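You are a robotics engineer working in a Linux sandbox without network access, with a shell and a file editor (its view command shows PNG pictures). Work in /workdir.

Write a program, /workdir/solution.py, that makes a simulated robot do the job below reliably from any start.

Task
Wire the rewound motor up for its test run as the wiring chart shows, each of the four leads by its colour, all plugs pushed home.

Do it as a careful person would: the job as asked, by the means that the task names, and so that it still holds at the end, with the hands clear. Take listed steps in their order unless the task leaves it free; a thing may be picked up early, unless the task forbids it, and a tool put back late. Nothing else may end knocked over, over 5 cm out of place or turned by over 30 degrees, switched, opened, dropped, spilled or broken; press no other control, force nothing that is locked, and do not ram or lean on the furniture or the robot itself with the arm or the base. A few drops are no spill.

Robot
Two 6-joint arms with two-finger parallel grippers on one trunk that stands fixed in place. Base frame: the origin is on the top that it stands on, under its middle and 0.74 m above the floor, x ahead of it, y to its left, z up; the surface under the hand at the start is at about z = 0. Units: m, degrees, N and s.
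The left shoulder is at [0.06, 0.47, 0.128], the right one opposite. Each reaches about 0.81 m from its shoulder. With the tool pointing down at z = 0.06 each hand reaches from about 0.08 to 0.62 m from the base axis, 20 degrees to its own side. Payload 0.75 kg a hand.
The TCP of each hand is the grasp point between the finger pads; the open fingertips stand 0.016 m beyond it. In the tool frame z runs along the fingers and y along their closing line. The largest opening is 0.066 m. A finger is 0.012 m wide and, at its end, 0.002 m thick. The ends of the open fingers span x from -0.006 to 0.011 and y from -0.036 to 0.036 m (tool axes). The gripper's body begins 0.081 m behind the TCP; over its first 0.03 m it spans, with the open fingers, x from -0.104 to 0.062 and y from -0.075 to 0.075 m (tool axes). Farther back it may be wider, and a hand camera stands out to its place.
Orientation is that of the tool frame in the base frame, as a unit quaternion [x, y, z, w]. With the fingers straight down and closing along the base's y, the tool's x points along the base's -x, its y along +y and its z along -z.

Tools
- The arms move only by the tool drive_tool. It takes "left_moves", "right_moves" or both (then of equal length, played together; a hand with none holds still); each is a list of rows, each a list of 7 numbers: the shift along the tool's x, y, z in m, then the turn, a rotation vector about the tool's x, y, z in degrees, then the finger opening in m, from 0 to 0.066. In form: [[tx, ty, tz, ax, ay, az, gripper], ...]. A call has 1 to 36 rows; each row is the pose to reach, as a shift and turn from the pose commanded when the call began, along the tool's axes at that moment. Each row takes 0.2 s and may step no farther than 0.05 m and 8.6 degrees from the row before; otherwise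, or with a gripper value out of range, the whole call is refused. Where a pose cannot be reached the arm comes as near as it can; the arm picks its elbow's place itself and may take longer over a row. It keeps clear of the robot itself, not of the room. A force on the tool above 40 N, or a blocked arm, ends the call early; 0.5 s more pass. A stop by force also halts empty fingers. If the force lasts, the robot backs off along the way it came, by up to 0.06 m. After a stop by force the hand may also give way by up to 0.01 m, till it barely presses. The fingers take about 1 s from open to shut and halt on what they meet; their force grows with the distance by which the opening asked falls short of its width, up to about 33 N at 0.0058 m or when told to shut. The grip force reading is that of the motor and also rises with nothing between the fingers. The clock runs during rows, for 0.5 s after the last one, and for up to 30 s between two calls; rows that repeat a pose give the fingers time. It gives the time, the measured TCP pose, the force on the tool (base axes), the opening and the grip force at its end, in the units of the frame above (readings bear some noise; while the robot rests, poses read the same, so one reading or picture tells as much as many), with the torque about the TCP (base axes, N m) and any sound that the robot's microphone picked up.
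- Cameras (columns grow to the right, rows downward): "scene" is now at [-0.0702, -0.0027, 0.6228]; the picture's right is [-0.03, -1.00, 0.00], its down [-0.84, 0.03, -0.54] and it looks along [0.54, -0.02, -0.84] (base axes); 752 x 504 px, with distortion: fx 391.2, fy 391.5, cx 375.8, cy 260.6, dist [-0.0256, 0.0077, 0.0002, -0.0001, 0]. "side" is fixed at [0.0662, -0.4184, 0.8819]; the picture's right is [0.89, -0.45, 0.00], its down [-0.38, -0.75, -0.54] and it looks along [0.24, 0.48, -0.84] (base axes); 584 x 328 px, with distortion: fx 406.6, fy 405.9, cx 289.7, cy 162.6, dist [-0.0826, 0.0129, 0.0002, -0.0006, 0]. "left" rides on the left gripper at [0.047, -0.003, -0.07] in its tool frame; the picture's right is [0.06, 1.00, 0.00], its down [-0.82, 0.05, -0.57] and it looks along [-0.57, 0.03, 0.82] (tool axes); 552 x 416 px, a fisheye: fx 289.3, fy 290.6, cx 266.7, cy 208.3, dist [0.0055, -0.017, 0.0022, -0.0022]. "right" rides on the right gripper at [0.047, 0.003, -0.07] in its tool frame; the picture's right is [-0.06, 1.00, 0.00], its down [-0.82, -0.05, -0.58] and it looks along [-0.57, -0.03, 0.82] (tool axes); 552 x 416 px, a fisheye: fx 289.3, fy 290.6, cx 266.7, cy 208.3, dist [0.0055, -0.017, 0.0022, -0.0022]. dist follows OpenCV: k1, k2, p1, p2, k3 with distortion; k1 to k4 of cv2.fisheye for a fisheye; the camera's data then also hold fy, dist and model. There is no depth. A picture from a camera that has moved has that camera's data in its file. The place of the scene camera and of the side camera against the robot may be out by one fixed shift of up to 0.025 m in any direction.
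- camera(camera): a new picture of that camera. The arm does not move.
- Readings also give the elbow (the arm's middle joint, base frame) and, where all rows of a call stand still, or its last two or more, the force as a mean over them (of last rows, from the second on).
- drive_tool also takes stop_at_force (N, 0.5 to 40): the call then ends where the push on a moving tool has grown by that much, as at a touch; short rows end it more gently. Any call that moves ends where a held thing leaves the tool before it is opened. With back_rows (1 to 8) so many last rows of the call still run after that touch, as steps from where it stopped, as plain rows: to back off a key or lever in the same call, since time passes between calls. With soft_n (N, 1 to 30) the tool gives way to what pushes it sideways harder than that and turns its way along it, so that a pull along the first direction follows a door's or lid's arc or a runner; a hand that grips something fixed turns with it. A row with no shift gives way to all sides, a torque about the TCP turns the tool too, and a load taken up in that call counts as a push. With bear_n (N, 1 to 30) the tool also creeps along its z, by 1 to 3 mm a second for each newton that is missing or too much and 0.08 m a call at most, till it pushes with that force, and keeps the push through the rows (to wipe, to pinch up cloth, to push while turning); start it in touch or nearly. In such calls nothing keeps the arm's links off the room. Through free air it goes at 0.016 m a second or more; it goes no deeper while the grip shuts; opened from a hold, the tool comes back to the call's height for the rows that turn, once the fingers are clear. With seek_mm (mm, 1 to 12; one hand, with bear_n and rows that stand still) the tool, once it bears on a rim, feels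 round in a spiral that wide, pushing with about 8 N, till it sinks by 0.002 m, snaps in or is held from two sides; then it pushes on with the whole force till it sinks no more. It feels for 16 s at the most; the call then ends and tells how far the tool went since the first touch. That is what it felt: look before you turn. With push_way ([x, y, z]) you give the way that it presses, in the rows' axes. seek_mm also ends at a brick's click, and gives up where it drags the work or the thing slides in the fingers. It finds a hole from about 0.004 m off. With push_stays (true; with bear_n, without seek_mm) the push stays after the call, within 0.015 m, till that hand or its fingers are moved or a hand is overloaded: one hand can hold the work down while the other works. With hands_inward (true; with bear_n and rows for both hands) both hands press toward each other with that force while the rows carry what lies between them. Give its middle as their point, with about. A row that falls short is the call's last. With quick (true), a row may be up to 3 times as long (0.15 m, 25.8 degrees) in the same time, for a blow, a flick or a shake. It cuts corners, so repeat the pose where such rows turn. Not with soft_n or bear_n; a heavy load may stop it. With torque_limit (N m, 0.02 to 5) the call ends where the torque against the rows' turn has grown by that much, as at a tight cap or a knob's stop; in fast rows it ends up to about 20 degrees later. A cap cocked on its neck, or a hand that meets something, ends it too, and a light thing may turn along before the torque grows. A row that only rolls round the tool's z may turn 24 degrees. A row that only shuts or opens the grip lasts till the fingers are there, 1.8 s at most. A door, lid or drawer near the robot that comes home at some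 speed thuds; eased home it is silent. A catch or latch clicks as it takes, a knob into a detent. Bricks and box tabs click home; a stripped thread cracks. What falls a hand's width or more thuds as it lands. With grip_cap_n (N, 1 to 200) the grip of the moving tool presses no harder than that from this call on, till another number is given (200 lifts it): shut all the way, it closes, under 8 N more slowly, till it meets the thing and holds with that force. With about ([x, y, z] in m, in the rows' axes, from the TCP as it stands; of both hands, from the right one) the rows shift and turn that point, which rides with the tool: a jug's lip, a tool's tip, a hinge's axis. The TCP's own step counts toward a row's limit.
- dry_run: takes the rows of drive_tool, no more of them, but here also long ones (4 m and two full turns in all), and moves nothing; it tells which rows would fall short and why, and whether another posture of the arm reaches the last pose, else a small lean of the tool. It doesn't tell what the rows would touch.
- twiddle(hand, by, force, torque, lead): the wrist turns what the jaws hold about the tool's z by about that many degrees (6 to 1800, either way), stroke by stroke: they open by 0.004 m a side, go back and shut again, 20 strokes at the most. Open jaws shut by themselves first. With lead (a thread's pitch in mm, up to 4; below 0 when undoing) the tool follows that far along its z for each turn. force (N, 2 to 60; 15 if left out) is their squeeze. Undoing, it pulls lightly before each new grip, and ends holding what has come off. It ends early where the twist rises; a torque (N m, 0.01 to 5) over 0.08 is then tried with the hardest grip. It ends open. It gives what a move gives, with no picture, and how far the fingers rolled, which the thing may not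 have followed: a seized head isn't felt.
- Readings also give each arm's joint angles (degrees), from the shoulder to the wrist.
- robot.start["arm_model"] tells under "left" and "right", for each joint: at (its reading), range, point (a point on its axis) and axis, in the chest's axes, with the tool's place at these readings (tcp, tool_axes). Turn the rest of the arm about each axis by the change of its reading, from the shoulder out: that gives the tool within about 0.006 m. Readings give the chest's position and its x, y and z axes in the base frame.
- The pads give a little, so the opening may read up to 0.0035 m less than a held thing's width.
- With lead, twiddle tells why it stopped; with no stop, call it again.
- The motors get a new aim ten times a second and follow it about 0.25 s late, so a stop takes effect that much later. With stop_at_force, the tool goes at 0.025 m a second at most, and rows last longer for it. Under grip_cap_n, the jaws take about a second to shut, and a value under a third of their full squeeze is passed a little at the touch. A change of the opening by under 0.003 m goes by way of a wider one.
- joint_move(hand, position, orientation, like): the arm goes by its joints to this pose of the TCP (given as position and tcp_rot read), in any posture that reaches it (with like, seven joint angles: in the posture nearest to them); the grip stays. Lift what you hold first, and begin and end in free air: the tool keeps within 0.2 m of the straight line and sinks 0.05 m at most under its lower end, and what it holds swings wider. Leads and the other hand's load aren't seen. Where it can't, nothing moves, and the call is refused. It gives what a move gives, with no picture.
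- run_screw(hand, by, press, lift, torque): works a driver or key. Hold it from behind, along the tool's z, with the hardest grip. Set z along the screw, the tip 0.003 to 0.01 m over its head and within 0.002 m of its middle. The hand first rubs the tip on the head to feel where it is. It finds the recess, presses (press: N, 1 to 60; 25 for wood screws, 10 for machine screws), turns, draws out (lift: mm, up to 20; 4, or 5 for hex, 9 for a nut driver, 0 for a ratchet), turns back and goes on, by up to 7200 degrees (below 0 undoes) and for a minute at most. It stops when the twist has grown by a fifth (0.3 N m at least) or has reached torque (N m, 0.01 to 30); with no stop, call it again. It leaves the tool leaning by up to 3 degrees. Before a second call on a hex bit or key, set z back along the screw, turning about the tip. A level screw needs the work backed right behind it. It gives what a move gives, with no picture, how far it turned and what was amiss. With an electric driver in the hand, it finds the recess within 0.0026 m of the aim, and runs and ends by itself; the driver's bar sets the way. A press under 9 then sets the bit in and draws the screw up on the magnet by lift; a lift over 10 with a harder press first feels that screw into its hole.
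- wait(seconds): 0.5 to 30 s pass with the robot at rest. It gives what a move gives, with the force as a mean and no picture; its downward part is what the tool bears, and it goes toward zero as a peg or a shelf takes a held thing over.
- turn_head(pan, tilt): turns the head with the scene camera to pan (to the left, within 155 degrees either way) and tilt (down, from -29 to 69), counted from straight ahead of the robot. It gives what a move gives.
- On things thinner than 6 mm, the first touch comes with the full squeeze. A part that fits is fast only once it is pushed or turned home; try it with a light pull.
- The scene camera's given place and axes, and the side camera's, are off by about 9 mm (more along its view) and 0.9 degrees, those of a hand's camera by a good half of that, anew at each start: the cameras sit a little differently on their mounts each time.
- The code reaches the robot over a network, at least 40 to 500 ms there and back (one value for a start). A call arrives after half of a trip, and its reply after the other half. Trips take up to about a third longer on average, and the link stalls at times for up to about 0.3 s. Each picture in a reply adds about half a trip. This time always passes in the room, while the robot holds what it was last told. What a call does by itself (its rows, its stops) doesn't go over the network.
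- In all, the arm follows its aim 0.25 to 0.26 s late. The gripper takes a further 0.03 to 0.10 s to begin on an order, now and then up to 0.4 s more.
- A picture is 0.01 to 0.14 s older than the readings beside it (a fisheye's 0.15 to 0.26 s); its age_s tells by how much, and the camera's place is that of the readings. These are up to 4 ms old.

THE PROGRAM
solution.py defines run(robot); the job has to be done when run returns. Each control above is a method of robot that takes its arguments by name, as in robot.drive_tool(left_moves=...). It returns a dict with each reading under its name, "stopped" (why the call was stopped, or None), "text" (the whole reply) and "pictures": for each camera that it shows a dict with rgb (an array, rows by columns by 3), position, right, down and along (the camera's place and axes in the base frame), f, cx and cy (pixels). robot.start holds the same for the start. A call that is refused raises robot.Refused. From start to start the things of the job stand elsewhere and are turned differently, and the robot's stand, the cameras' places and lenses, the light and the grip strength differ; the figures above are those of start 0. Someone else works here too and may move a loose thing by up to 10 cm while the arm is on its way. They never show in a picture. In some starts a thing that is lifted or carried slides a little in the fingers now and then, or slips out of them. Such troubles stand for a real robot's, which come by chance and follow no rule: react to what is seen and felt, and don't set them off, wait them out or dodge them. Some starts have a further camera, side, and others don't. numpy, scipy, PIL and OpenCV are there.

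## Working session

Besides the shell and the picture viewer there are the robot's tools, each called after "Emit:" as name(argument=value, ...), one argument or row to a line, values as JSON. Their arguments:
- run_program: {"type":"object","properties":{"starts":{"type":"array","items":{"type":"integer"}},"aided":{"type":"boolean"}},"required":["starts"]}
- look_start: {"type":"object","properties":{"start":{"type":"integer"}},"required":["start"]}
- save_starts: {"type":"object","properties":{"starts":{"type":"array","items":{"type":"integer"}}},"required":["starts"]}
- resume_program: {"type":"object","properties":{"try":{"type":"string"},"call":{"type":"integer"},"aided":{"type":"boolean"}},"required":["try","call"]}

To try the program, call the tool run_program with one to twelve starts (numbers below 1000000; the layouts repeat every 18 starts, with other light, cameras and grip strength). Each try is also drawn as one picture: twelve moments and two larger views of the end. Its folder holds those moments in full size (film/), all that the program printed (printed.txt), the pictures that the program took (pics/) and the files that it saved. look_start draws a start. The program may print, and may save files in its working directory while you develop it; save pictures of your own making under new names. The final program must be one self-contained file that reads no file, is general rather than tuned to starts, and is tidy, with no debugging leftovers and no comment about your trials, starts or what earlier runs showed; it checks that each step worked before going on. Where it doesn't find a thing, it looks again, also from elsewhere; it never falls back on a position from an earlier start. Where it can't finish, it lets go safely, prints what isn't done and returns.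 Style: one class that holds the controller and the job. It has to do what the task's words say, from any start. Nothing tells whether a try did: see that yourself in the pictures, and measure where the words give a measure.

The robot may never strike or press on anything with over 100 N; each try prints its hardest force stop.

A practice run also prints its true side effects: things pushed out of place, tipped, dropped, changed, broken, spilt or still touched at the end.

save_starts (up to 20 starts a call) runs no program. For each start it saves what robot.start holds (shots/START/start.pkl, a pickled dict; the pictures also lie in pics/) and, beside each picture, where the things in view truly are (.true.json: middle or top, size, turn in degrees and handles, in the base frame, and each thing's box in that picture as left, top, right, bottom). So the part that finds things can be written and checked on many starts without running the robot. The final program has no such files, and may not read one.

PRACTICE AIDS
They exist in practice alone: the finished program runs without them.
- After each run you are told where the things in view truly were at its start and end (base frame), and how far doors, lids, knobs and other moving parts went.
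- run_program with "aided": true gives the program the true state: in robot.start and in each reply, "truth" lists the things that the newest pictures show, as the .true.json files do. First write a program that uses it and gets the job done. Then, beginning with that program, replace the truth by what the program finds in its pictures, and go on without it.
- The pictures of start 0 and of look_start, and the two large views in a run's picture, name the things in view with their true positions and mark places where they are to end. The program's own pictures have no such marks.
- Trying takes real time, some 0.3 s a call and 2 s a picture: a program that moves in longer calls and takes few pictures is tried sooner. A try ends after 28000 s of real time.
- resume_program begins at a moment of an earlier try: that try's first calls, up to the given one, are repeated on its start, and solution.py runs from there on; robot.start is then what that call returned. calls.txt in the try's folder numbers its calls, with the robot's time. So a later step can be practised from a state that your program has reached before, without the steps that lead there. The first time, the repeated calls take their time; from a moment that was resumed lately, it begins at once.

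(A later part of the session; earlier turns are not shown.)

```bash
cd /workdir && cat src/f_job.py
```

```text
    # ---------------------------------------------------------------------------- finding plugs

    def lying_plugs(self, view, colour, middle, reach):
        """The plugs of that colour which a picture shows on the bench within reach of a place."""
        steps = np.arange(-reach, reach, 0.001)
        hidden = np.maximum(view.fingers, block_mask(view, self.fixtures(), BARREL))
        found = find_plugs(view, colour, grid(middle[0] + steps, middle[1] + steps, BARREL), hidden)
        plugs = []
        for plug in (fit_lying(view, guess) for guess in found[:4]):
            known = any(np.linalg.norm(seen.place - plug.place) < 0.012
                        and seen.axis @ plug.axis > 0.95 for seen in self.last_seen[colour])
            if plug.score + min(plug.agree.mean(), 0.93) > (0.9 if known else 1.38):
                plugs.append(plug)
        return plugs

    def scan(self, arm, middle, reach):
        """Looks for the loose plugs on this arm's side within reach of a place."""
        view = self.look(arm)
        self.in_sight = [plug for colour in LEADS[arm.name]
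                         for plug in self.lying_plugs(view, colour, middle, reach)]
        for colour in LEADS[arm.name]:
            plugs = [plug for plug in self.in_sight if plug.colour == colour]
            if len(plugs) >= len(self.last_seen[colour]):
                self.last_seen[colour] = plugs

    def search(self, arm, socket):
        """Looks from one place after another for a grasp on a plug for that socket."""
        places = [plug.place for plug in self.last_seen[socket[1]][:1]]
        places += [np.array([x, arm.side * y, 0]) for x, y in (
            (0.18, 0.29), (0.3, 0.34), (0.15, 0.15), (0.42, 0.33), (0.2, 0.41), (0.13, 0.03))]
        for place in places:
            arm.grip = OPEN
            if any(self.travel((arm, self.lookout(arm, place, 0.29, lean, 0.12)))
                   for lean in (-20, -8)):
                self.scan(arm, place + [0.04, 0, 0], 0.25)
                grasp = self.choose_grasp(arm, socket)
                if grasp:
                    return grasp
        return None

    def held_plug(self, arm, held, fresh=False):
        """Looks how the plug lies in the fingers; None if it isn't seen there."""
        view = self.look(arm)
        view = Record(**{**vars(view), "pose": arm.mount})
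        if not fresh:
            return find_slide(view, held, 0.0001, 6)
        seen = find_slide(view, held, 0.0004, 4)
        return seen and find_swing(view, seen)

    # ------------------------------------------------------------------------- planning a grasp

    def room_in(self, arm, stance, opening, blocks):
        """The clearance of an arm in a stance, reached from its resting posture."""
        q = EASY
        for part in np.linspace(self.rest(arm), stance, 5):
            q = self.solve(arm, pose_of(part), q)
            if q is None or q[4] < 0.2:
                return -1
        return self.clearance(arm, q, opening, blocks)

    def over(self, arm, plug, lean, tilt=0):
        """The stance that has a lying plug between the pads, with the hand over its cable."""
        yaw = (bearing(-plug.axis) + arm.side * 45 + 180) % 360 - 180 - arm.side * 45
        return np.r_[(plug.place - 0.001 * plug.axis)[:2], plug.place[2] - 0.0005, yaw, -lean, tilt]

    def tries(self, place):
        return sum(np.linalg.norm(tried - place) < 0.015 for tried in self.tried)

    def plan_grasp(self, arm, plug, socket):
        """The best way to take a plug up for that socket, or None."""
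        blocks = self.obstacles() + [plug_block(near) for near in self.in_sight if near is not plug]
        options = [(abs(lean - 35) + 2 * abs(tilt) + 8 * (opening < 0.024), lean, tilt, opening)
                   for lean in (35, 30, 25, 20, 15, 0) for tilt in (0, 10, -10, 20, -20, 30, -30)
                   for opening in (0.026, 0.018)]
        for cost, lean, tilt, opening in sorted(options):
            stance = self.over(arm, plug, lean, tilt)
            if self.room_in(arm, clear_of_bench(stance, opening), opening, blocks) > 0.0005:
                cost += 500 * np.linalg.norm(plug.place - self.socket(*socket))
                return Record(plug=plug, stance=stance, opening=opening,
                              cost=cost + 30 * self.tries(plug.place))
        return None

    def choose_grasp(self, arm, socket):
        """The best grasp on a plug in sight that belongs in that socket, or None."""
        grasps = [self.plan_grasp(arm, plug, socket) for plug in self.in_sight
                  if plug.colour == socket[1] and self.tries(plug.place) < 3]
        return min(filter(None, grasps), key=lambda grasp: grasp.cost, default=None)

    def free_spots(self, arm, colour):
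        """Plugs as they could be laid down, the best first: within the lead's reach, not yet
        tried, and with room for the hand whichever way the cable then swings them."""
        box = self.box_pose(next(iter(CHART[colour])))[:3, 3]
        anchors = [self.socket(*socket) for socket in self.plugged if socket[1] == colour]
        blocks = self.obstacles() + [plug_block(plug, 0.15)
                                     for plugs in self.last_seen.values() for plug in plugs]
        spots = []
        for ahead, aside in ((0.03, 0.18), (-0.04, 0.17), (-0.1, 0.13), (-0.14, 0.08),
                             (0.05, 0.14), (0.02, 0.22), (-0.13, 0), (-0.12, -0.06)):
            place = box + [ahead, arm.side * aside, BARREL - BOX_TOP]
            stretch = max([0.21] + [np.linalg.norm(anchor - place) for anchor in anchors])
            ways = [Record(colour=colour, place=place, axis=-heading(arm.side * yaw))
                    for yaw in (-30, 0, -70, 30, -110)]
            roomy = [way for way in ways
                     if self.room_in(arm, self.over(arm, way, 20), 0.03, blocks) > 0]
            spots.append((roomy or ways)[0])
            spots[-1].score = len(roomy) - 50 * stretch - 2 * self.tries(place) - 9 * (not roomy)
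        return sorted(spots, key=lambda spot: -spot.score)

    # --------------------------------------------------------------- picking up and laying down

    def holding(self, arm):
        return arm.grip == 0 and self.opening(arm) > 0.008

    def pick(self, arm, grasp, socket):
        """Closes in on a plug, looking on the way, and lifts it; gives how it lies in the hand."""
        for height, opening, reach in ((0.06, 0.045, 0.13), (0.02, None, 0.07)):
            arm.grip, place = opening or grasp.opening, grasp.plug.place
            if not self.travel((arm, raised(grasp.stance, height))):
                self.tried.append(place)
                return None
            self.scan(arm, place, reach)
            grasp = self.choose_grasp(arm, socket)
            if not grasp:
                self.tried.append(place)
                return None
        plug = grasp.plug
        self.tried.append(plug.place)
        if not self.pinch(arm, grasp):
            self.let_go(arm, 0.02, 0, 0.04)
            return None
        # Fingertips that meet the bench early show that it lies higher than it seemed to.
        early = self.height_over(arm, clear_of_bench(grasp.stance, 2 * BARREL)) - 0.001
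        to_tool = inverse(self.tool(arm))
        place = carry(to_tool, plug.place + np.clip(early, 0, 0.002) * UP)
        held = Record(colour=plug.colour, place=place * [1, 0, 1],
                      axis=unit(to_tool[:3, :3] @ plug.axis * [1, 0, 1]))
        self.last_seen[plug.colour] = [other for other in self.last_seen[plug.colour]
                                       if np.linalg.norm(other.place - plug.place) > 0.012]
        self.slide(arm, raised(grasp.stance, 0.035))
        return self.examine(arm, held)

    def examine(self, arm, held):
        """How a lifted plug lies in the hand; one that isn't held well is laid down again."""
        seen = self.holding(arm) and self.held_plug(arm, held, fresh=True)
        if seen and held_firmly(seen):
            return seen
        self.lay_down(arm, seen or held)
        return None

    def pinch(self, arm, grasp):
        """Lowers the fingers to the bench on both sides of a plug and shuts them on it."""
        arm.grip = grasp.opening
        if not self.travel((arm, raised(grasp.stance, 0.016))):
            return False
        self.settle(arm, pose_of(raised(grasp.stance, 0.015)), GRIP, [0.0012, 0.0012, 0.004], 4)
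        wide, low = (clear_of_bench(grasp.stance, opening) for opening in (arm.grip, 2 * BARREL))
        self.slide(arm, raised(wide, 0.002), pace=0.005)
        self.ease_off(arm)
        if self.height_over(arm, wide) > 0.007:
            return False
        self.set_grip(arm, 0.015)
        for _ in range(3):
            self.slide(arm, raised(low, max(0, self.height_over(arm, low) - 0.0022)), free=False)
            if self.ease_off(arm) or self.height_over(arm, low) < 0.001:
                break
        return (self.set_grip(arm, 0) or self.set_grip(arm, 0)) and self.holding(arm)

    def height_over(self, arm, stance):
        return stance_of(self.tool(arm))[2] - stance[2]

    def ease_off(self, arm):
        """Takes the load off fingertips that bear on something; False if they bear on nothing."""
        bears = self.reply[arm.name + "_force"][2] > TOUCH
        if bears:
            self.play((arm, [arm.q + arm.droop]))
        return bears

    def let_go(self, arm, opening, distance, height):
        """Opens the fingers and draws the hand back and up."""
        self.set_grip(arm, opening) or self.set_grip(arm, opening)
        self.slide(arm, backed(stance_of(self.tool(arm)), distance, height))

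    def lay_down(self, arm, held):
        """Lays a plug that is still in the hand on a free spot of the bench."""
        if self.holding(arm):
            spot = self.free_spots(arm, held.colour)[0]
            stance = self.over(arm, spot, np.clip(90 - lean_of(held), 0, 30))
            if self.travel((arm, raised(stance, 0.03))):
                self.slide(arm, raised(stance, 0.005), free=False)
            self.last_seen[held.colour].insert(0, spot)
        self.let_go(arm, 0.026, 0, 0.05)

    # ------------------------------------------------------------------------ putting a plug in

    def seat_stance(self, held, socket, yaw):
        """The stance in which a held plug is upright and home in a socket."""
        lean = min(lean_of(held), 77)
        reach = attitude(yaw, lean) @ (tip_of(held) - GRIP)
        return np.r_[self.socket(*socket) - PIN * UP - reach, yaw, lean, 0]

    def plan_seat(self, arm, held, socket):
        """The yaw that leaves the hand most room at a socket, or None if there is none."""
        best, most = None, -0.002
        blocks = self.obstacles()
        for swing in (-8, 0, -16, -20, -24, 10, -32, -40, 20, 30):
            yaw = bearing(self.box_pose(socket[0])[:3, 0]) + arm.side * swing
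            seat = self.seat_stance(held, socket, yaw)
            room = min(self.room_in(arm, raised(seat, 0.003), 0.019, blocks),
                       self.room_in(arm, hovering(seat), 0.019, blocks) - 0.003)
            if room > most + 0.0002:
                best, most = yaw, room
            if most > 0.003:
                break
        return best

    def bear(self, arm, held, stance, force, way=-1):
        """Moves a held plug a step down (or up), with the joints loaded to press it straight down.

        Gives how far its tip is then off that stance, and the force that is left on it.
        """
        q = self.solve(arm, pose_of(stance))
        q = arm.q if q is None else q
        pose, jacobian, _ = chain(arm, q)
        levers = jacobian.T @ np.r_[UP, np.cross(pose[:3, :3] @ tip_of(held), UP)]
        ways = np.clip(np.linalg.solve(jacobian, np.r_[way * UP, 0, 0, 0]) / 0.3, -1, 1)
        self.play((arm, [q + arm.droop + arm.slack * ways - force * levers / STIFFNESS] * 2))
        miss = carry(self.tool(arm), tip_of(held)) - carry(pose_of(stance), tip_of(held))
        return miss, force + miss[2] / (levers @ (levers / STIFFNESS))

    def push(self, arm, held, seat, short):
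        """Presses a held plug down from so far short of its seat till it snaps home or sticks.

        False if it hasn't got well into the hole.
        """
        snaps, force = self.sounds.count("snap"), 0
        aim = raised(seat, short)
        for _ in range(35):
            miss, force = self.bear(arm, held, aim, force + (0.6 if short > PIN else 1.5))
            short = aim[2] + miss[2] - seat[2]
            if short > PIN - 0.001:
                aim[:2] -= 0.7 * (aim[:2] + miss[:2] - seat[:2])
            aim[2] += miss[2] - 0.0007
            if self.sounds.count("snap") > snaps:
                self.bear(arm, held, aim, max(force + 3, 9))
                short = 0
                break
            limit = 7.5 if short > PIN - 0.004 else 18
            if force > limit or short < -0.005 or not self.holding(arm):
                break
        if short > 0.6 * PIN:
            return False
        self.bear(arm, held, aim, 1)
        return True

    def enter(self, arm, held, socket, yaw):
        """Feels for the hole with a held plug, which may be swung more than it seems to be."""
        flat = np.clip(0.2 * (lean_of(held) - 58), -1, 2)   # a flat view makes the pin seem farther
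        for swing in (0, -4, 4, 0, -8, 8):
            guess = slipped(held, 0, swing + flat)
            seat = self.seat_stance(guess, socket, yaw)
            self.slide(arm, raised(seat, PIN + 0.007))
            if not self.holding(arm):
                return False
            if self.push(arm, guess, seat, PIN + 0.005):
                return True
            self.slide(arm, raised(seat, PIN + 0.012), free=False)
        return False

    def plug_in(self, arm, held, socket):
        """Carries a held plug to its socket and pushes it in; False if it didn't go in."""
        yaw = self.plan_seat(arm, held, socket)
        if yaw is None:
            return False
        if not self.travel((arm, hovering(self.seat_stance(held, socket, yaw)))):
            return False
        return self.insert(arm, self.held_plug(arm, held) or held, socket, yaw)

    def insert(self, arm, held, socket, yaw):
        """Takes a last look from just above the socket, pushes the plug in and lets it go."""
        self.slide(arm, raised(self.seat_stance(held, socket, yaw), PIN + 0.014))
        held = self.held_plug(arm, held) or held
        if not (held_firmly(held) and self.enter(arm, held, socket, yaw)):
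            return False
        self.plugged.add(socket)
        self.let_go(arm, 0.02, 0.04, 0.02)
        return True

    # ------------------------------------------------------------------------ plugs that are in

    def take_hold(self, arm, socket):
        """Grips the plug that stands in a socket: how it is held, its seat, and how far short."""
        axis = turn(np.radians(55) * SIDEWAYS) @ UP
        held = Record(colour=socket[1], place=GRIP + 0.001 * axis, axis=axis)
        yaw, arm.grip = self.plan_seat(arm, held, socket) or 0, 0.024
        if not self.travel((arm, backed(self.seat_stance(held, socket, yaw), 0.04, 0.025))):
            return None
        view = self.look(arm)
        short = standing_plug(view, socket[1], self.socket(*socket)) or 0
        seat = self.seat_stance(held, socket, yaw)
        self.slide(arm, backed(seat, 0.016, short + 0.005), raised(seat, short))
        self.settle(arm, pose_of(raised(seat, short)), GRIP, [0.001] * 3, 3)
        self.set_grip(arm, 0)
        if self.holding(arm):
            return held, seat, short
        self.plugged.discard(socket)
        self.let_go(arm, 0.02, 0.04, 0.02)
        return None

    def press_home(self, arm, socket):
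        """Takes a new hold of a plug that may not be home, and pushes it again."""
        hold = self.take_hold(arm, socket)
        if hold:
            held, seat, short = hold
            self.push(arm, held, seat, min(short, 0.008))
            self.let_go(arm, 0.02, 0.04, 0.02)

    def unplug(self, arm, socket):
        """Pulls the plug out of a socket; gives how it lies in the hand, or None."""
        hold = self.take_hold(arm, socket)
        if not hold:
            return None
        (held, seat, short), force = hold, 0
        for _ in range(20):
            miss, force = self.bear(arm, held, raised(seat, short + 0.002), force - 1.5, way=1)
            short += 0.002 + miss[2]
            if short > PIN or force < -25 or not self.holding(arm):
                break
        if short < PIN or not self.holding(arm):
            self.let_go(arm, 0.02, 0.04, 0.02)
            return None
        self.plugged.discard(socket)
        self.slide(arm, raised(seat, 0.05))
        return held

    def hoist(self, arm, held):
        """Lifts a lead by one plug till the other hangs free, and lands that on a free spot.

        Gives how the first plug then lies in the hand, or None.
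        """
        self.last_seen[held.colour] = []
        start, blocks = stance_of(self.tool(arm)), self.obstacles()
        spots = self.free_spots(arm, held.colour)[:4]
        for height, spot, lean, swing in product((0.44, 0.39), spots, (35, 20, 50), (-15, -30, 0)):
            above = np.r_[spot.place[:2], height, arm.side * swing, lean, 0]
            landed = np.r_[(0.85 * above + 0.15 * start)[:2], 0.22, above[3], -10, 0]
            stances = [start, np.r_[start[:2], height, start[3], lean + 10, 0], above, landed]
            way = self.trace(arm, stances, 2 * BARREL, blocks)
            if way:
                self.drive((arm, self.glide(arm, way, 0.015)))
                self.last_seen[held.colour] = [spot]
                self.tried.append(spot.place)
                return self.examine(arm, held)
        return held

    def reseat(self, arm, socket):
        """Takes a plug out, rakes the socket clear to the front with its pin, and puts it back."""
        held = self.unplug(arm, socket)
        if not held:
            return
        yaw, blocks = stance_of(self.tool(arm))[3], self.obstacles()
        low = raised(self.seat_stance(held, socket, yaw), PIN + 0.001)
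        rake = [backed(low, distance, -drop) - [0, 0, 0, 0, hook, 0] for distance, drop, hook in (
            (-0.009, 0, -12), (0.03, 0, 10), (0.055, 0.003, 20), (0.08, 0.012, 28))]
        while len(rake) > 2 and self.room_in(arm, rake[-1], 2 * BARREL, blocks) < 0:
            rake.pop()
        self.slide(arm, raised(rake[0], 0.06), *rake, raised(rake[-1], 0.05), raised(low, 0.04),
                   pace=0.006)
        if not self.insert(arm, held, socket, yaw):
            self.lay_down(arm, held)

    def shortfall(self, arm, socket):
        """How far short of home the plug in a socket shows to be; None if no view tells."""
        found = []
        for swing, height, lean in ((-15, 0.05, 42), (-35, 0.07, 28), (10, 0.06, 32), (0, 0.1, 15)):
            arm.grip = 0.03
            stance = np.r_[self.socket(*socket), arm.side * swing, lean, 0]
            if self.travel((arm, backed(stance, 0.05, height))):
                view = self.look(arm)
                short = standing_plug(view, socket[1], self.socket(*socket))
                found += [] if short is None else [short]
            if len(found) == 2 or min(found, default=1) < HOME:
                break
        return min(found, default=None)

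    def secure(self, arm, socket):
        """Makes sure that the plug in a socket is home; False if it isn't in the end.

        One that stands short is pressed again. If that doesn't help, a cable may be caught under
        it, so it is put in afresh. One that is hidden counts as home once it has been pressed.
        """
        for pressed in (False, True, False, True, False):
            if socket not in self.plugged:
                return False
            short = self.shortfall(arm, socket)
            if pressed if short is None else short < HOME:
                return True
            if pressed:
                self.reseat(arm, socket)
            else:
                self.press_home(arm, socket)
        return False

    # ---------------------------------------------------------------------------------- the job

    def wire(self, arm, colour):
        """Gets both plugs of a lead into their sockets."""
        sockets = [(box, colour) for box in CHART[colour]]
        self.tried = []
        for _ in range(10):
            free = [socket for socket in sockets if socket not in self.plugged]
            if not free:
                return
            socket = free[0]
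            grasp = self.search(arm, socket)
            if grasp:
                held = self.pick(arm, grasp, socket)
            elif len(free) == 1:
                held, socket = self.unplug(arm, sockets[socket == sockets[0]]), sockets[0]
                held = held and self.hoist(arm, held)
            else:
                return
            if held and not self.plug_in(arm, held, socket):
                self.lay_down(arm, held)
            self.secure(arm, socket)

    def inspect(self):
        """Goes over all plugs; gives the sockets in which they are home."""
        home = set()
        for arm in reversed(self.arms):
            home |= {socket for socket in sorted(self.plugged)
                     if socket[1] in LEADS[arm.name] and self.secure(arm, socket)}
            self.stand_back(arm)
        return home

    def work(self):
        """Wires all leads and inspects them, going over the job again while anything is amiss."""
        home = set()
        for _ in range(4 if self.survey() else 0):
            for arm, other in (self.arms, reversed(self.arms)):
                self.stand_back(other)
                for colour in LEADS[arm.name]:
                    self.wire(arm, colour)
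            pops = self.sounds.count("pop")
            home = self.inspect()
            if len(home) == 2 * len(CHART) and self.sounds.count("pop") == pops:
                print("All four leads are wired as the chart shows, and all plugs are home.")
                return
        for arm in self.arms:
            self.stand_back(arm)
        for colour, sockets in CHART.items():
            for box, name in sockets.items():
                if (box, colour) not in home:
                    print(f"Not done: the {colour} lead is not home in {name} on the {box}.")
```

```bash
cd /workdir && cat src/a_head.py
```

```text
"""Wires the rewound motor up for its test run.

Each lead joins the two sockets of its own colour, as the wiring chart shows. A plug is picked
off the bench with the hand leaning over its cable, stood upright by leaning the hand the other
way, steered to its socket by the hand's camera and pushed home. The arms are read inexactly,
so every picture of the boxes also refines a model of where the hands truly are.
"""
from functools import lru_cache
from itertools import product
from types import SimpleNamespace as Record

import cv2
import numpy as np
from scipy.optimize import least_squares
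from scipy.spatial.transform import Rotation

# The chart: each lead's colour, with the box and the name of its two sockets.
CHART = {
    "red": {"supply": "LIVE", "motor": "RUN"},
    "black": {"supply": "NEUTRAL", "motor": "COMMON"},
    "yellow": {"capacitor": "CAP A", "motor": "AUX"},
    "blue": {"capacitor": "CAP B", "motor": "START"},
}
LEADS = {"left": ("red", "black"), "right": ("yellow", "blue")}    # the arm that wires each lead
# The boxes, measured from the middle of their row of sockets: x to the back, y along the row.
# Their parts (x, y, top, radius) are the meter; the motor, its wires and clamps; the capacitor.
BOXES = {
    "supply": Record(
        sockets={"black": -0.021, "red": 0.021}, back=0.106, half=0.043,
        parts=[(0.075, 0, 0.05, 0.023)]),
    "motor": Record(
        sockets={"blue": -0.054, "yellow": -0.018, "red": 0.018, "black": 0.054},
        back=0.029, half=0.073,
        parts=[(0.135, 0, 0.055, 0.085), (0.135, 0, 0.068, 0.06), (0.135, 0, 0.115, 0.02),
               ((0.03, 0.07), (-0.03, 0.03), 0.07), ((0.07, 0.135), (-0.02, 0.02), 0.1),
               ((0.075, 0.105), (-0.095, 0.095), 0.045)]),
    "capacitor": Record(
        sockets={"blue": -0.021, "yellow": 0.021}, back=0.075, half=0.043,
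        parts=[((0.04, 0.064), (-0.034, 0.034), 0.073)]),
}
BOX_FRONT = -0.034
BOX_TOP = 0.040
RING = 0.0108           # outer radius of the white ring round a socket
BARREL = 0.006          # radius of a plug's barrel
HALF_BARREL = 0.014     # half of its length; a plug's place is the middle of its barrel
PIN = 0.014             # length of the pin
HOME = 0.0016           # a plug that seems to stand less than this above its seat is home
FINGER_END = 0.016      # the fingertips' z in the tool frame ...
FINGER_EDGES = (-0.002, 0.0084)     # ... and the x of their two corners
# Sections (x0, x1, y0, y1, z) through a finger, from its pad outward, and through the rest of the
# hand: its rail, its camera, the bracket opposite and its motor.
FINGER = [(-0.002, 0.0084, 0, 0.002, FINGER_END), (-0.010, 0.016, 0, 0.020, -0.020),
          (-0.011, 0.018, 0, 0.056, -0.026), (-0.018, 0.022, 0, 0.056, -0.075)]
PALM = [((-0.03, 0.03, -0.075, 0.075, -0.078), (-0.03, 0.03, -0.075, 0.075, -0.111)),
        ((0.04, 0.06, -0.016, 0.016, -0.068), (0.03, 0.062, -0.016, 0.016, -0.1)),
        ((-0.065, -0.03, -0.024, 0.024, -0.082), (-0.104, -0.03, -0.024, 0.024, -0.096)),
        ((-0.104, -0.03, -0.024, 0.024, -0.096), (-0.112, -0.03, -0.024, 0.024, -0.12)),
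        ((-0.035, 0.035, -0.035, 0.035, -0.13), (-0.03, 0.03, -0.03, 0.03, -0.18))]
GRIP = np.array([0.002, 0, 0.012])  # where a barrel lies between the pads, in the tool frame
OPEN = 0.066
TOUCH = 6.5             # an upward force on the hand, in N, beyond what the joints' friction feigns
TEXEL = 0.0005          # pixel size of the flattened pictures of a box's top
UP = np.array([0.0, 0.0, 1.0])
SIDEWAYS = np.array([0.0, 1.0, 0.0])    # the fingers' closing line, in the tool frame
DOWNWARD = np.diag([-1.0, 1, -1])   # the tool's axes with the fingers straight down
JOINTS = [0, 1, 3, 4, 5, 6]         # the joints that move, among the seven that are read
EASY = np.radians([45, 0, 90, 0, 90, 45])   # a posture over the bench, well within their ranges
STIFFNESS = np.array([195, 210, 320, 75, 140, 17])  # of those joints, in N m a radian

# Spread of an arm's unknown errors: its joints' zeros, the seat of its base, the seat of its
# hand, and a rest that changes with the posture.
REST = np.r_[[0.0004] * 3, np.radians([0.06] * 3)]
ARM_ERRORS = np.r_[np.radians([1.5, 0.4, 0.4, 2.5, 2.5, 2.5]), [0.0007] * 3, np.radians([0.1] * 3),
                   [0.0007] * 3, np.radians([0.4] * 3), REST]


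# ---------------------------------------------------------------------------------- geometry

def unit(v):
    return v / (np.linalg.norm(v, axis=-1, keepdims=True) + 1e-12)


def skew(v):
    return np.array([[0, -v[2], v[1]], [v[2], 0, -v[0]], [-v[1], v[0], 0]])


def turn(vector):
    """Rotation matrix of a rotation vector."""
    angle = np.sqrt(np.dot(vector, vector)) + 1e-15
    k = skew(vector) / angle
    return np.eye(3) + np.sin(angle) * k + (1 - np.cos(angle)) * k @ k


def turn_vector(rotation):
    return Rotation.from_matrix(rotation).as_rotvec()


def frame(rotation, place):
    pose = np.eye(4)
    pose[:3, :3], pose[:3, 3] = rotation, place
    return pose


def inverse(pose):
    return frame(pose[:3, :3].T, -pose[:3, :3].T @ pose[:3, 3])


def carry(pose, points):
    """Points of a frame, expressed in the frame that holds its pose."""
    return np.asarray(points) @ pose[:3, :3].T + pose[:3, 3]


def nudged(pose, twist):
    """The pose shifted by twist[:3] and turned about its own origin by twist[3:]."""
    return frame(turn(twist[3:]) @ pose[:3, :3], pose[:3, 3] + twist[:3])


def twist_to(goal, pose):
    return np.r_[goal[:3, 3] - pose[:3, 3], turn_vector(goal[:3, :3] @ pose[:3, :3].T)]


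def heading(degrees):
    return turn(UP * np.radians(degrees))[:, 0]


def bearing(direction):
    return np.degrees(np.arctan2(direction[1], direction[0]))


def attitude(yaw, lean, tilt=0):
    """Tool axes: the fingers swung from straight down toward yaw by lean, and sideways by tilt."""
    return Rotation.from_euler("ZXY", [yaw, tilt, -lean], degrees=True).as_matrix() @ DOWNWARD


def pose_of(stance):
    """The tool's pose in a stance: the place of the GRIP point, then yaw, lean and tilt."""
    axes = attitude(*stance[3:])
    return frame(axes, stance[:3] - axes @ GRIP)


def stance_of(pose):
    yaw, tilt, pitch = Rotation.from_matrix(pose[:3, :3] @ DOWNWARD).as_euler("ZXY", degrees=True)
    return np.r_[carry(pose, GRIP), yaw, -pitch, tilt]


def raised(stance, height):
    return stance + np.r_[height * UP, 0, 0, 0]


def backed(stance, distance, height):
    """A stance drawn back against its yaw and raised."""
    return stance + np.r_[height * UP - distance * heading(stance[3]), 0, 0, 0]


def hovering(seat):
    """The stance before a socket from which the hand's camera overlooks it."""
    return np.r_[backed(seat, 0.04, 0.05)[:4], min(seat[4], 58), 0]


def clear_of_bench(stance, opening):
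    """A grasp's stance, raised by what the lower fingertip of a tilted hand needs."""
    return raised(stance, opening / 2 * abs(np.sin(np.radians(stance[5]))))


def grid(xs, ys, z):
    x, y = np.meshgrid(xs, ys, indexing="ij")
    return np.stack([x, y, np.full_like(x, z)], -1)


# -------------------------------------------------------------------------------- kinematics

def make_arm(start, name, index):
    model = start["arm_model"][name]
    chest = np.array(start["chest position"])
    axes = Rotation.from_matrix(np.array(model["tool_axes"]).T).as_matrix()
    home = frame(axes, model["tcp"] + chest)
    size = len(ARM_ERRORS)
    return Record(
        name=name, side=1 if name == "left" else -1, errors=slice(index * size, (index + 1) * size),
        zero=np.radians(model["at"])[JOINTS], limits=np.radians(model["range"])[JOINTS],
        points=np.array(model["point"])[JOINTS] + chest, axes=unit(np.array(model["axis"])[JOINTS]),
        home=home, grip=OPEN, q=None, order=None, seen_at=None, balance=None,
        mount=inverse(home) @ make_view(start["pictures"][name]).pose,
        droop=np.zeros(6), slack=np.radians([0.17, 0.9, 0.42, 0.15, 0.28, 0.1]))


def chain(arm, q):
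    """The tool's pose as read at joint angles q, its Jacobian, and the joints' places."""
    moved = np.eye(4)
    points, axes = np.zeros((6, 3)), np.zeros((6, 3))
    for j, (point, axis) in enumerate(zip(arm.points, arm.axes)):
        points[j], axes[j] = carry(moved, point), moved[:3, :3] @ axis
        rotation = turn(axis * (q[j] - arm.zero[j]))
        moved = moved @ frame(rotation, point - rotation @ point)
    pose = moved @ arm.home
    return pose, np.c_[np.cross(axes, pose[:3, 3] - points), axes].T, points


def read_joints(arm, reply):
    """Joint angles, refined by the pose reading, which is rounded more finely."""
    q = np.radians(reply[arm.name + "_joint angles"])[JOINTS]
    read = frame(Rotation.from_quat(reply[arm.name + "_tcp_rot"]).as_matrix(),
                 reply[arm.name + "_position"])
    pose, jacobian, _ = chain(arm, q)
    weight = np.repeat([6.0, 0.9], 3)
    rows = jacobian * weight[:, None]
    return q + np.linalg.solve(rows.T @ rows + np.eye(6), rows.T @ (weight * twist_to(read, pose)))


def true_tool(arm, q, errors):
    """The tool's true pose and how it changes with each error; the first six are the joints."""
    pose, jacobian, points = chain(arm, q + errors[:6])
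    effect = np.c_[jacobian, np.eye(6), np.zeros((6, 6)), np.eye(6)]
    effect[:3, 9:12] = skew(points[0] - pose[:3, 3])
    effect[:3, 12:15] = effect[3:, 15:18] = pose[:3, :3]
    return nudged(pose, effect[:, 6:] @ errors[6:]), effect


# ---------------------------------------------------------------------------------- pictures

def make_view(picture):
    axes = np.array([picture["right"], picture["down"], picture["along"]]).T
    return Record(rgb=np.asarray(picture["rgb"], np.float32), dist=np.array(picture["dist"]),
                  focal=np.array([picture["f"], picture["fy"]]),
                  centre=np.array([picture["cx"], picture["cy"]]),
                  pose=frame(Rotation.from_matrix(axes).as_matrix(), picture["position"]))


def fisheye_gain(view, angle):
    return np.polyval([*view.dist[::-1], 1], np.minimum(angle, 1.4) ** 2)


def project(view, points, pose=None):
    local = carry(inverse(view.pose if pose is None else pose), points)
    radius = np.hypot(local[..., 0], local[..., 1]) + 1e-12
    angle = np.arctan2(radius, local[..., 2])
    scale = angle * fisheye_gain(view, angle) / radius
    return local[..., :2] * scale[..., None] * view.focal + view.centre


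def pixel_rates(view, points):
    """How the pixels of points change as the points shift, in pixels a metre."""
    pixels = project(view, points)
    return np.stack([project(view, points + d) - pixels for d in np.eye(3) * 1e-5], -1) / 1e-5


def in_picture(view, pixels, margin=3):
    size = np.array(view.rgb.shape[1::-1])
    inside = np.all((pixels > margin) & (pixels < size - 1 - margin), -1)
    return inside & (np.linalg.norm((pixels - view.centre) / view.focal, axis=-1) < 1.0)


def sample(image, pixels):
    pixels = pixels.astype(np.float32)
    return cv2.remap(image, pixels[..., 0], pixels[..., 1], cv2.INTER_LINEAR,
                     borderMode=cv2.BORDER_REPLICATE)


def slopes(image, blur=0.7):
    """Brightness gradients along the rows and along the columns."""
    smooth = cv2.GaussianBlur(image, (0, 0), blur)
    return cv2.Sobel(smooth, -1, 0, 1) / 8, cv2.Sobel(smooth, -1, 1, 0) / 8


def peaks(score, least, apart):
    """Indices of the local maxima of a score map, best first."""
    tops = np.argwhere((score > least) & (score == cv2.dilate(score, np.ones((apart, apart)))))
    return sorted(map(tuple, tops), key=lambda at: -score[at])


def vertex(before, at, after):
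    """Offset of a peak from the middle of three samples."""
    return np.clip((before - after) / (2 * (before - 2 * at + after) - 1e-9), -1, 1)


def summit(score):
    """Place of a score map's maximum, to a part of a cell and from the map's middle; its value."""
    inner = score[1:-1, 1:-1]
    i, j = np.add(np.unravel_index(inner.argmax(), inner.shape), 1)
    place = [i + vertex(*score[i - 1:i + 2, j]), j + vertex(*score[i, j - 1:j + 2])]
    return place - (np.array(score.shape) - 1) / 2, score[i, j]


# ----------------------------------------------------------------------- the hand's own fingers

def finger_outline(side, opening):
    """Points along a fingertip's outline in the tool frame, and the outline's direction there."""
    far, near = (np.array([x, opening / 2 + 0.0003, FINGER_END]) for x in FINGER_EDGES)
    lines = [(far, [-0.004, 0, -0.022]), (far, near - far), (near, [0.004, 0.01, -0.022])]
    along = np.linspace(0.08, 0.92, 16)[:, None]
    points = np.vstack([origin + along * way for origin, way in lines])
    ways = np.repeat([way for _, way in lines], len(along), 0)
    return points * [1, side, 1], ways * [1, side, 1]


def fit_mount(views, nominal):
    """The camera's pose in the tool frame, from where the open fingertips show in its pictures."""
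    edges = 0
    for view in views:
        down, right = slopes(view.rgb)
        doubled = np.dstack([(right ** 2 - down ** 2).mean(-1), (2 * right * down).mean(-1)])
        size = np.sqrt(np.linalg.norm(doubled, axis=-1))
        edges += doubled / ((size + 1e-3) * (cv2.dilate(size, np.ones((5, 5))) + 3))[..., None]
    view = views[0]
    tips = np.array([finger_outline(side, OPEN)[0][24] for side in (1, -1)])
    spread = np.r_[[0.004] * 3, np.radians([0.4] * 3)]
    error = np.zeros(6)
    for reach in (45, 3, 2):
        mount = nudged(nominal, error * spread)
        found = project(view, tips, mount)
        steps = np.arange(-reach, reach + 1.0)
        shifts = grid(steps, steps, 0)[..., :2].reshape(-1, 1, 2)
        for tip, side in zip(found, (1, -1)):
            points, ways = finger_outline(side, OPEN)
            pixels = project(view, points, mount)
            x, y = unit(project(view, points + 0.01 * ways, mount) - pixels).T
            agree = sample(edges, pixels + shifts) * np.c_[y * y - x * x, -2 * x * y]
            tip += summit(agree.sum((1, 2)).reshape(len(steps), -1))[0]
        error = least_squares(lambda e: np.r_[
            (project(view, tips, nudged(nominal, e * spread)) - found).ravel() / 0.2, e], error).x
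    return nudged(nominal, error * spread)


def white_balance(views, mount):
    """Gains that give the hand's grey fingers, and so all else, their true colours."""
    grey = np.mean([view.rgb[finger_mask(view, mount, OPEN) > 0].mean(0) for view in views], 0)
    return grey.mean() / grey


def finger_mask(view, mount, opening):
    """1 where the hand's own fingers hide the picture."""
    mask = np.zeros(view.rgb.shape[:2], np.uint8)
    sections = [(-0.003, 0.009, 0.001, FINGER_END), (-0.010, 0.016, 0.020, -0.020),
                (-0.011, 0.018, 0.058, -0.026), (-0.018, 0.022, 0.060, -0.075)]
    for side in (1, -1):
        corners = np.array([[[x, side * (opening / 2 + y), z] for x in (x0, x1) for y in (0, thick)]
                            for x0, x1, thick, z in sections])
        for pair in zip(corners, corners[1:]):
            ends = np.vstack(pair)
            pixels = project(view, (ends[:, None] + ends[None]).reshape(-1, 3) / 2, mount)
            cv2.fillConvexPoly(mask, cv2.convexHull(pixels.round().astype(np.int32)), 1)
    return cv2.dilate(mask, np.ones((3, 3))).astype(np.float32)


def visible(view, pixels):
    """Which pixels lie in the picture and beside the fingers."""
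    hidden = sample(view.fingers, pixels.reshape(-1, *pixels.shape[-2:]))
    return in_picture(view, pixels) & (hidden.reshape(pixels.shape[:-1]) < 0.5)


# ------------------------------------------------------------------------- boxes and sockets

def find_rings(view):
    """The white-edged sockets in a picture: place, pixel and colour of each."""
    plane = grid(np.arange(0.08, 0.55, 0.001), np.arange(-0.42, 0.42, 0.001), BOX_TOP)
    grey = view.rgb.mean(-1)
    along_x, along_y = slopes(sample(grey, project(view, plane)))
    size = np.hypot(along_x, along_y) + 2
    i, j = np.mgrid[-18:19, -18:19] * 0.001
    distance = np.hypot(i, j) + 1e-9
    radii = RING * 1.07 ** np.arange(-3, 4)
    scores = []
    for radius in radii:
        band = np.exp(-0.5 * ((distance - radius - 0.0004) / 0.0006) ** 2)
        band /= -band.sum() * distance
        scores.append(cv2.filter2D(along_x / size, -1, band * i)
                      + cv2.filter2D(along_y / size, -1, band * j))
    scores = np.array(scores)
    best = scores.max(0)
    spokes = np.array([[heading(a) for a in range(0, 360, 10)]])
    rings = []
    for i, j in peaks(best[2:-2, 2:-2], 0.6, 15):
        place = plane[i + 2, j + 2] + np.r_[summit(best[i:i + 5, j:j + 5])[0] * 0.001, 0]
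        radius = radii[scores[:, i + 2, j + 2].argmax()]
        middle = np.median(sample(view.rgb, project(view, place + spokes * 0.58 * radius))[0], 0)
        r, g, b = middle / (middle.sum() + 20)
        votes = {"red": r - g - 0.05, "yellow": min(r, g) - b - 0.01, "blue": b - r - 0.07,
                 "black": 0.03}
        place, share = centre_ring(view, place, radius)
        if share > 0.8:
            rings.append(Record(place=place, pixel=project(view, place),
                                colour=max(votes, key=votes.get)))
    return rings


def centre_ring(view, place, radius):
    """The exact middle of a ring near place, and the share of its rim that shows."""
    angles = np.arange(48) * np.pi / 24
    spokes = np.c_[np.cos(angles), np.sin(angles), 0 * angles]
    offsets = np.arange(-0.0024, 0.0025, 0.0002)
    pixels = project(view, place + spokes[:, None] * (radius + offsets)[:, None])
    profile = cv2.GaussianBlur(sample(view.rgb, pixels).mean(-1), (9, 1), 2,
                               borderType=cv2.BORDER_REPLICATE)
    fall = -np.gradient(profile, axis=1)
    fall = np.maximum(fall - 0.6 * fall.max(1, keepdims=True), 1e-9)
    rim = fall @ offsets / fall.sum(1)
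    shapes = np.c_[spokes[:, :2], np.ones(48), np.cos(2 * angles), np.sin(2 * angles)]
    fit, misfit = robust_solve(shapes, rim / 0.0002, np.full(5, 100.0), np.zeros(5))
    return place + np.r_[fit[:2] * 0.0002, 0], np.mean(abs(misfit) < 2)


def robust_solve(rows, values, spread, expected):
    """Linear fit that discounts outliers; values have unit noise, the unknowns a normal prior."""
    weight = np.ones(len(values))
    for tolerance in (8, 4, 2, 1.5, 1.5, 1.5):
        heavy = rows.T * weight
        fit = np.linalg.solve(heavy @ rows + np.diag(spread ** -2),
                              heavy @ values + expected / spread ** 2)
        misfit = values - rows @ fit
        weight = 1 / (1 + (misfit / tolerance) ** 2)
    return fit, misfit


def group_rings(rings, box):
    """The rings that are this box's sockets, in its order, or None."""
    colours, offsets = list(box.sockets), np.array(list(box.sockets.values()))
    span = offsets[-1] - offsets[0]
    for first in (r for r in rings if r.colour == colours[0]):
        for last in (r for r in rings if r.colour == colours[-1]):
            row = (last.place - first.place) / span
            if not (0.75 < np.linalg.norm(row) < 1.3 and row[1] > 0.5):
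                continue
            middle = (first.place + last.place) / 2
            near = [r for r in rings if np.linalg.norm(r.place - middle) < span / 2 + 0.055]
            near.sort(key=lambda r: r.place @ row)
            if [r.colour for r in near] == colours:
                return near
    return None


def lid_grid(box, margin=0):
    """Points on the lettered part of a box's top, in the box's frame, with a margin in texels."""
    half = round(box.half / TEXEL) - 4 + margin
    back = round(min(box.back - 0.002, 0.036) / TEXEL) + margin
    return grid(np.arange(-60 - margin, back + 1) * TEXEL, np.arange(-half, half + 1) * TEXEL, 0)


def match_lid(view, box, pose, lid, reach):
    """Finds patches of a box's lettering in a picture: their places on the box and pixels."""
    margin = round(reach / TEXEL)
    local = lid_grid(box, margin)
    pixels = project(view, carry(pose, local))
    shown, flat = visible(view, pixels), sample(view.rgb, pixels)
    places, found = [], []
    for y in box.sockets.values():
        rates = (pixel_rates(view, carry(pose, [0, y, 0])) @ pose[:3, :2]) * TEXEL
        cells = grid(np.arange(-8.0, 9), np.arange(-8.0, 9), 0)[..., :2]
        blur = np.exp(-0.5 * ((cells @ rates.T / 0.8) ** 2).sum(-1))
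        soft = cv2.filter2D(lid, -1, blur / blur.sum())
        for x, aside, deep, wide in ((0, 0, 24, 24), (0, -0.009, 24, 12), (0, 0.009, 24, 12),
                                     (-0.018, -0.008, 16, 16), (-0.018, 0.008, 16, 16)):
            i, j = np.round(([x, y + aside] - local[margin, margin, :2]) / TEXEL).astype(int)
            patch = soft[i - deep:i + deep + 1, j - wide:j + wide + 1]
            area = np.s_[i - deep:i + deep + 2 * margin + 1, j - wide:j + wide + 2 * margin + 1]
            if shown[area][margin:-margin, margin:-margin].mean() < 0.85:
                continue
            shift, score = summit(cv2.matchTemplate(flat[area], patch, cv2.TM_CCOEFF_NORMED))
            if score > 0.72 and abs(shift).max() < margin - 0.8:
                places.append([x, y + aside, 0])
                found.append(project(view, carry(pose, places[-1] + np.r_[shift * TEXEL, 0])))
    return places, found
```

```bash
cd /workdir && cat src/d_motion.py src/e_survey.py
```

```text
    # ----------------------------------------------------------------------------------- motion

    def solve(self, arm, goal, q=None):
        """Joint angles near q that truly put the tool at goal, or None."""
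        q = (arm.q if q is None else q).copy()
        for _ in range(40):
            pose, effect = true_tool(arm, q, self.state[arm.errors])
            miss, jacobian = twist_to(goal, pose), effect[:, :6]
            if abs(miss).max() < 2e-5:
                margin = np.minimum(q - arm.limits[:, 0], arm.limits[:, 1] - q)
                return q if margin.min() > 0.04 else None
            step = np.linalg.solve(jacobian.T @ jacobian + 1e-5 * np.eye(6), jacobian.T @ miss)
            q += step * min(1, 0.35 / abs(step).max())
        return None

    def glide(self, arm, goals, pace):
        """Rows of joint angles through the goals, with the tool going by about pace a row."""
        rows, q = [], arm.q
        for goal in goals:
            poses = [chain(arm, part)[0] for part in np.linspace(q, goal, 5)]
            steps = np.array([twist_to(b, a) for a, b in zip(poses, poses[1:])]).reshape(4, 2, 3)
            far, swing = 4 * np.linalg.norm(steps, axis=2).max(0)
            count = int(max(far / pace, swing / 0.09, abs(goal - q).max() / 0.13)) + 1
            rows += list(np.linspace(q, goal, count + 1)[1:])
            q = goal
        return rows

    def drive(self, *moves, free=True):
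        """Plays (arm, rows of joint angles), leading each joint by what its friction takes."""
        length = max(len(rows) for _, rows in moves)
        plans = []
        for arm, rows in moves:
            orders, way = [], np.zeros(6)
            for before, q in zip([arm.q] + rows, rows):
                way = np.clip(way + (q - before) / 0.0012, -1, 1)
                orders.append(q + arm.droop + arm.slack * way)
            plans.append((arm, orders + orders[-1:] * (length - len(rows)), way))
        if not self.play(*[plan[:2] for plan in plans]):
            return False
        if free:
            for arm, orders, way in plans:
                surprise = orders[-1] - arm.q - arm.droop - arm.slack * way
                arm.droop += 0.5 * surprise * abs(way)
                arm.slack = np.clip(arm.slack + 0.15 * surprise * way, 0.001, 0.025)
        return True

    def play(self, *moves):
        """Sends (arm, rows of joint orders) as they are; False if the robot stopped short."""
        for first in range(0, len(moves[0][1]), 24):
            part = [(arm, orders[first:first + 24]) for arm, orders in moves]
            rows = {}
            for arm, orders in part:
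                steps = [inverse(chain(arm, arm.order)[0]) @ chain(arm, q)[0] for q in orders]
                rows[arm.name + "_moves"] = [
                    np.r_[step[:3, 3], np.degrees(turn_vector(step[:3, :3])), arm.grip].tolist()
                    for step in steps]
            try:
                self.take(self.robot.drive_tool(**rows))
            except self.robot.Refused:
                return False
            for arm, orders in part:
                arm.order = arm.q if self.reply["stopped"] else orders[-1]
            if self.reply["stopped"]:
                return False
        return True

    def settle(self, arm, goal, point, tolerance, tries=6):
        """Corrects the hand till a point of the tool frame is where goal puts it."""
        for _ in range(tries):
            pose, effect = true_tool(arm, arm.q, self.state[arm.errors])
            miss = np.r_[carry(goal, point) - carry(pose, point), twist_to(goal, pose)[3:]]
            weight = 1 / np.r_[tolerance, [0.025] * 3]
            if np.linalg.norm((miss * weight)[:3]) < 1 and abs(miss * weight)[3:].max() < 1.2:
                return True
            rows = effect[:, :6].copy()
            rows[:3] -= skew(pose[:3, :3] @ point) @ rows[3:]
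            rows *= weight[:, None]
            moving = list(range(6))
            while True:
                step = np.zeros(6)
                part = rows[:, moving]
                step[moving] = np.linalg.solve(part.T @ part + 100 * np.eye(len(moving)),
                                               part.T @ (miss * weight))
                share = abs(step[moving]) * np.linalg.norm(part, axis=0)
                if share.min() > 0.45 or len(moving) == 1:
                    break
                del moving[share.argmin()]
            self.drive((arm, [arm.q + step]))
        return False

    def set_grip(self, arm, opening):
        arm.grip = opening
        return self.play((arm, [arm.order]))

    # --------------------------------------------------------------------------- finding a way

    def fixtures(self):
        """The things on the bench that stay where they are, as blocks."""
        return robot_blocks(self.arms) + [
            part for name in self.slots for part in box_blocks(name, self.box_pose(name))]

    def obstacles(self):
        """The fixtures, the room round them and the plugs that are in."""
        room = room_blocks(self.box_pose("motor")) if "motor" in self.slots else []
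        return (self.fixtures() + room + self.over_plugs(0.068, BARREL)
                + self.over_plugs(0.085, 0.003))

    def over_plugs(self, top, radius):
        return [block(np.eye(4), *self.socket(*socket)[:2], top, radius) for socket in self.plugged]

    def clearance(self, arm, q, opening, blocks):
        """The least room to spare round the hand and forearm at joint angles q."""
        pose = self.tool(arm, q)
        elbow, wrist = chain(arm, q)[2][[2, 4]]
        shape, room = hand_shape(round(opening, 3))
        hand = carry(pose, shape)
        return min((gaps(hand, blocks) - room).min(),
                   (hand[:, 2] - room)[shape[:, 2] < -0.02].min() - 0.004,
                   gaps(np.linspace(elbow, wrist, 12), blocks).min() - 0.04,
                   gaps(elbow[None], blocks)[0] - 0.075)

    def trace(self, arm, stances, opening, blocks):
        """Joint angles along straight legs between stances; None if blocked or out of reach."""
        way, q = [], arm.q
        room = min(0, self.clearance(arm, q, opening, blocks) - 0.001)
        for a, b in zip(stances, stances[1:]):
            far, swing = np.linalg.norm((b - a).reshape(2, 3), axis=1)
            count = int(max(far / 0.028, swing / 5.5) + 0.999)
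            for stance in np.linspace(a, b, count + 1)[1:]:
                before, q = q, self.solve(arm, pose_of(stance), q)
                if (q is None or abs(q - before).max() > 0.5 or q[4] < 0.15
                        or self.clearance(arm, q, opening, blocks) < room):
                    return None
                way.append(q)
        return way or [q]

    def crosses_cables(self, stances):
        """Whether a way takes the fingers through the cables that rise from the plugs."""
        places = np.linspace(stances[:-1], stances[1:], 20).reshape(-1, 6)[:, :3]
        return gaps(places, self.over_plugs(0.17, 0.035)).min() < 0

    def route(self, arm, goal):
        """Joint angles along a free way up, across and down to the stance goal, or None."""
        start, blocks = stance_of(self.tool(arm)), self.obstacles()
        swing = (goal[3] - start[3] + 180) % 360 - 180
        near = np.linalg.norm((goal - start)[:2]) < 0.02 and abs(swing) < 15
        swings = [swing, swing - 360 * np.sign(swing)] if abs(swing) > 60 else [swing]
        ways = []
        for swing, height in product(swings, (0.0 if near else 0.09, 0.14, 0.2)):
            end = np.r_[goal[:3], start[3] + swing, goal[4:]]
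            a, b = (raised(stance, max(0, height - stance[2])) for stance in (start, end))
            back, front = sorted((a, b), key=lambda stance: -stance[0])
            dx, dy = abs(b - a)[:2] + 1e-6
            corner = np.r_[front[0], back[1], (back + (front - back) * dx / (dx + dy))[2:]]
            ways += [[start, a, *via, b, end] for via in (
                [], [corner], [np.r_[b[:3], a[3:]]], [np.r_[a[:3], b[3:]]])]
        if self.plugged:
            ways.sort(key=self.crosses_cables)
        opening = max(arm.grip, 2 * BARREL)
        return next(filter(None, (self.trace(arm, way, opening, blocks) for way in ways)), None)

    def slide(self, arm, *stances, pace=0.01, free=True):
        """Takes the hand a short way in straight lines."""
        way = [self.solve(arm, pose_of(stance)) for stance in stances]
        return (all(q is not None for q in way)
                and self.drive((arm, self.glide(arm, way, pace)), free=free))

    def travel(self, *goals):
        """Takes each (arm, stance) there at the same time; False if one of them can't."""
        ways = [(arm, self.route(arm, goal)) for arm, goal in goals]
        moves = [(arm, self.glide(arm, way, 0.035)) for arm, way in ways if way]
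        return bool(moves) and self.drive(*moves) and len(moves) == len(goals)

    # ----------------------------------------------------------------------------------- survey

    def lookout(self, arm, place, height, lean, beyond=0.22):
        """The stance whose camera, from that height, sees place so far beyond the fingertips."""
        axes, lens = attitude(0, lean), arm.mount[:3, 3]
        sight = axes @ turn([0, beyond, 0]) @ ([FINGER_EDGES[1], 0, FINGER_END] - lens)
        eye = place + sight * (height - place[2]) / sight[2]
        return stance_of(frame(axes, eye - axes @ lens))

    def rest(self, arm):
        """The stance in which an arm is out of the other's way and overlooks its own side."""
        return np.array([0.27, arm.side * 0.32, 0.21, 0, -15, 0])

    def stand_back(self, arm):
        self.travel((arm, self.rest(arm)))

    def find_boxes(self):
        """Calibrates both hands' cameras and looks round till all three boxes are found."""
        views = {arm.name: [] for arm in self.arms}
        self.drive(*[(arm, self.glide(arm, [EASY], 0.035)) for arm in self.arms])
        for count, (x, y, z, yaw, lean) in enumerate((
                (0.27, 0.3, 0.2, -25, -15), (0.27, 0.15, 0.23, 0, -12), (0.33, 0.15, 0.23, 0, -12),
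                (0.24, 0.13, 0.26, 0, -22), (0.3, 0.24, 0.26, 0, -20), (0.34, 0.2, 0.26, 0, 0))):
            self.travel(*[(arm, np.array([x, arm.side * y, z, arm.side * yaw, lean, 0]))
                          for arm in self.arms])
            for arm in self.arms:
                views[arm.name].append(self.snap(arm))
                if count == 1:
                    first = make_view(self.robot.start["pictures"][arm.name])
                    arm.mount = fit_mount([first] + views[arm.name], arm.mount)
                    arm.balance = white_balance(views[arm.name], arm.mount)
                while count and views[arm.name]:
                    self.locate_by_rings(arm, views[arm.name].pop())
            if len(self.slots) == len(BOXES):
                return True
        return False

    def study(self, *pairs):
        """Has each (arm, box name) look at that box from the front, then from above for its lid."""
        for height, lean in ((0.15, 28), (0.18, -6), (0.2, 2), (0.19, -18), (0.23, -4)):
            pairs = [(arm, name) for arm, name in pairs if name not in self.lids]
            self.travel(*[(arm, self.lookout(arm, self.box_pose(name)[:3, 3],
                                             height + 0.03 * (name == "motor"), lean))
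                          for arm, name in pairs])
            for arm, name in pairs:
                view = self.snap(arm)
                self.locate_by_rings(arm, view)
                if lean < 0:
                    self.learn_lid(name, view)

    def survey(self):
        """Finds the boxes and learns how their tops look."""
        left, right = self.arms
        if self.find_boxes():
            self.study((left, "supply"), (right, "capacitor"))
            for arm, other in ((left, right), (right, left)):
                if "motor" not in self.lids:
                    self.stand_back(other)
                    self.study((arm, "motor"))
        return len(self.lids) == len(BOXES)
```

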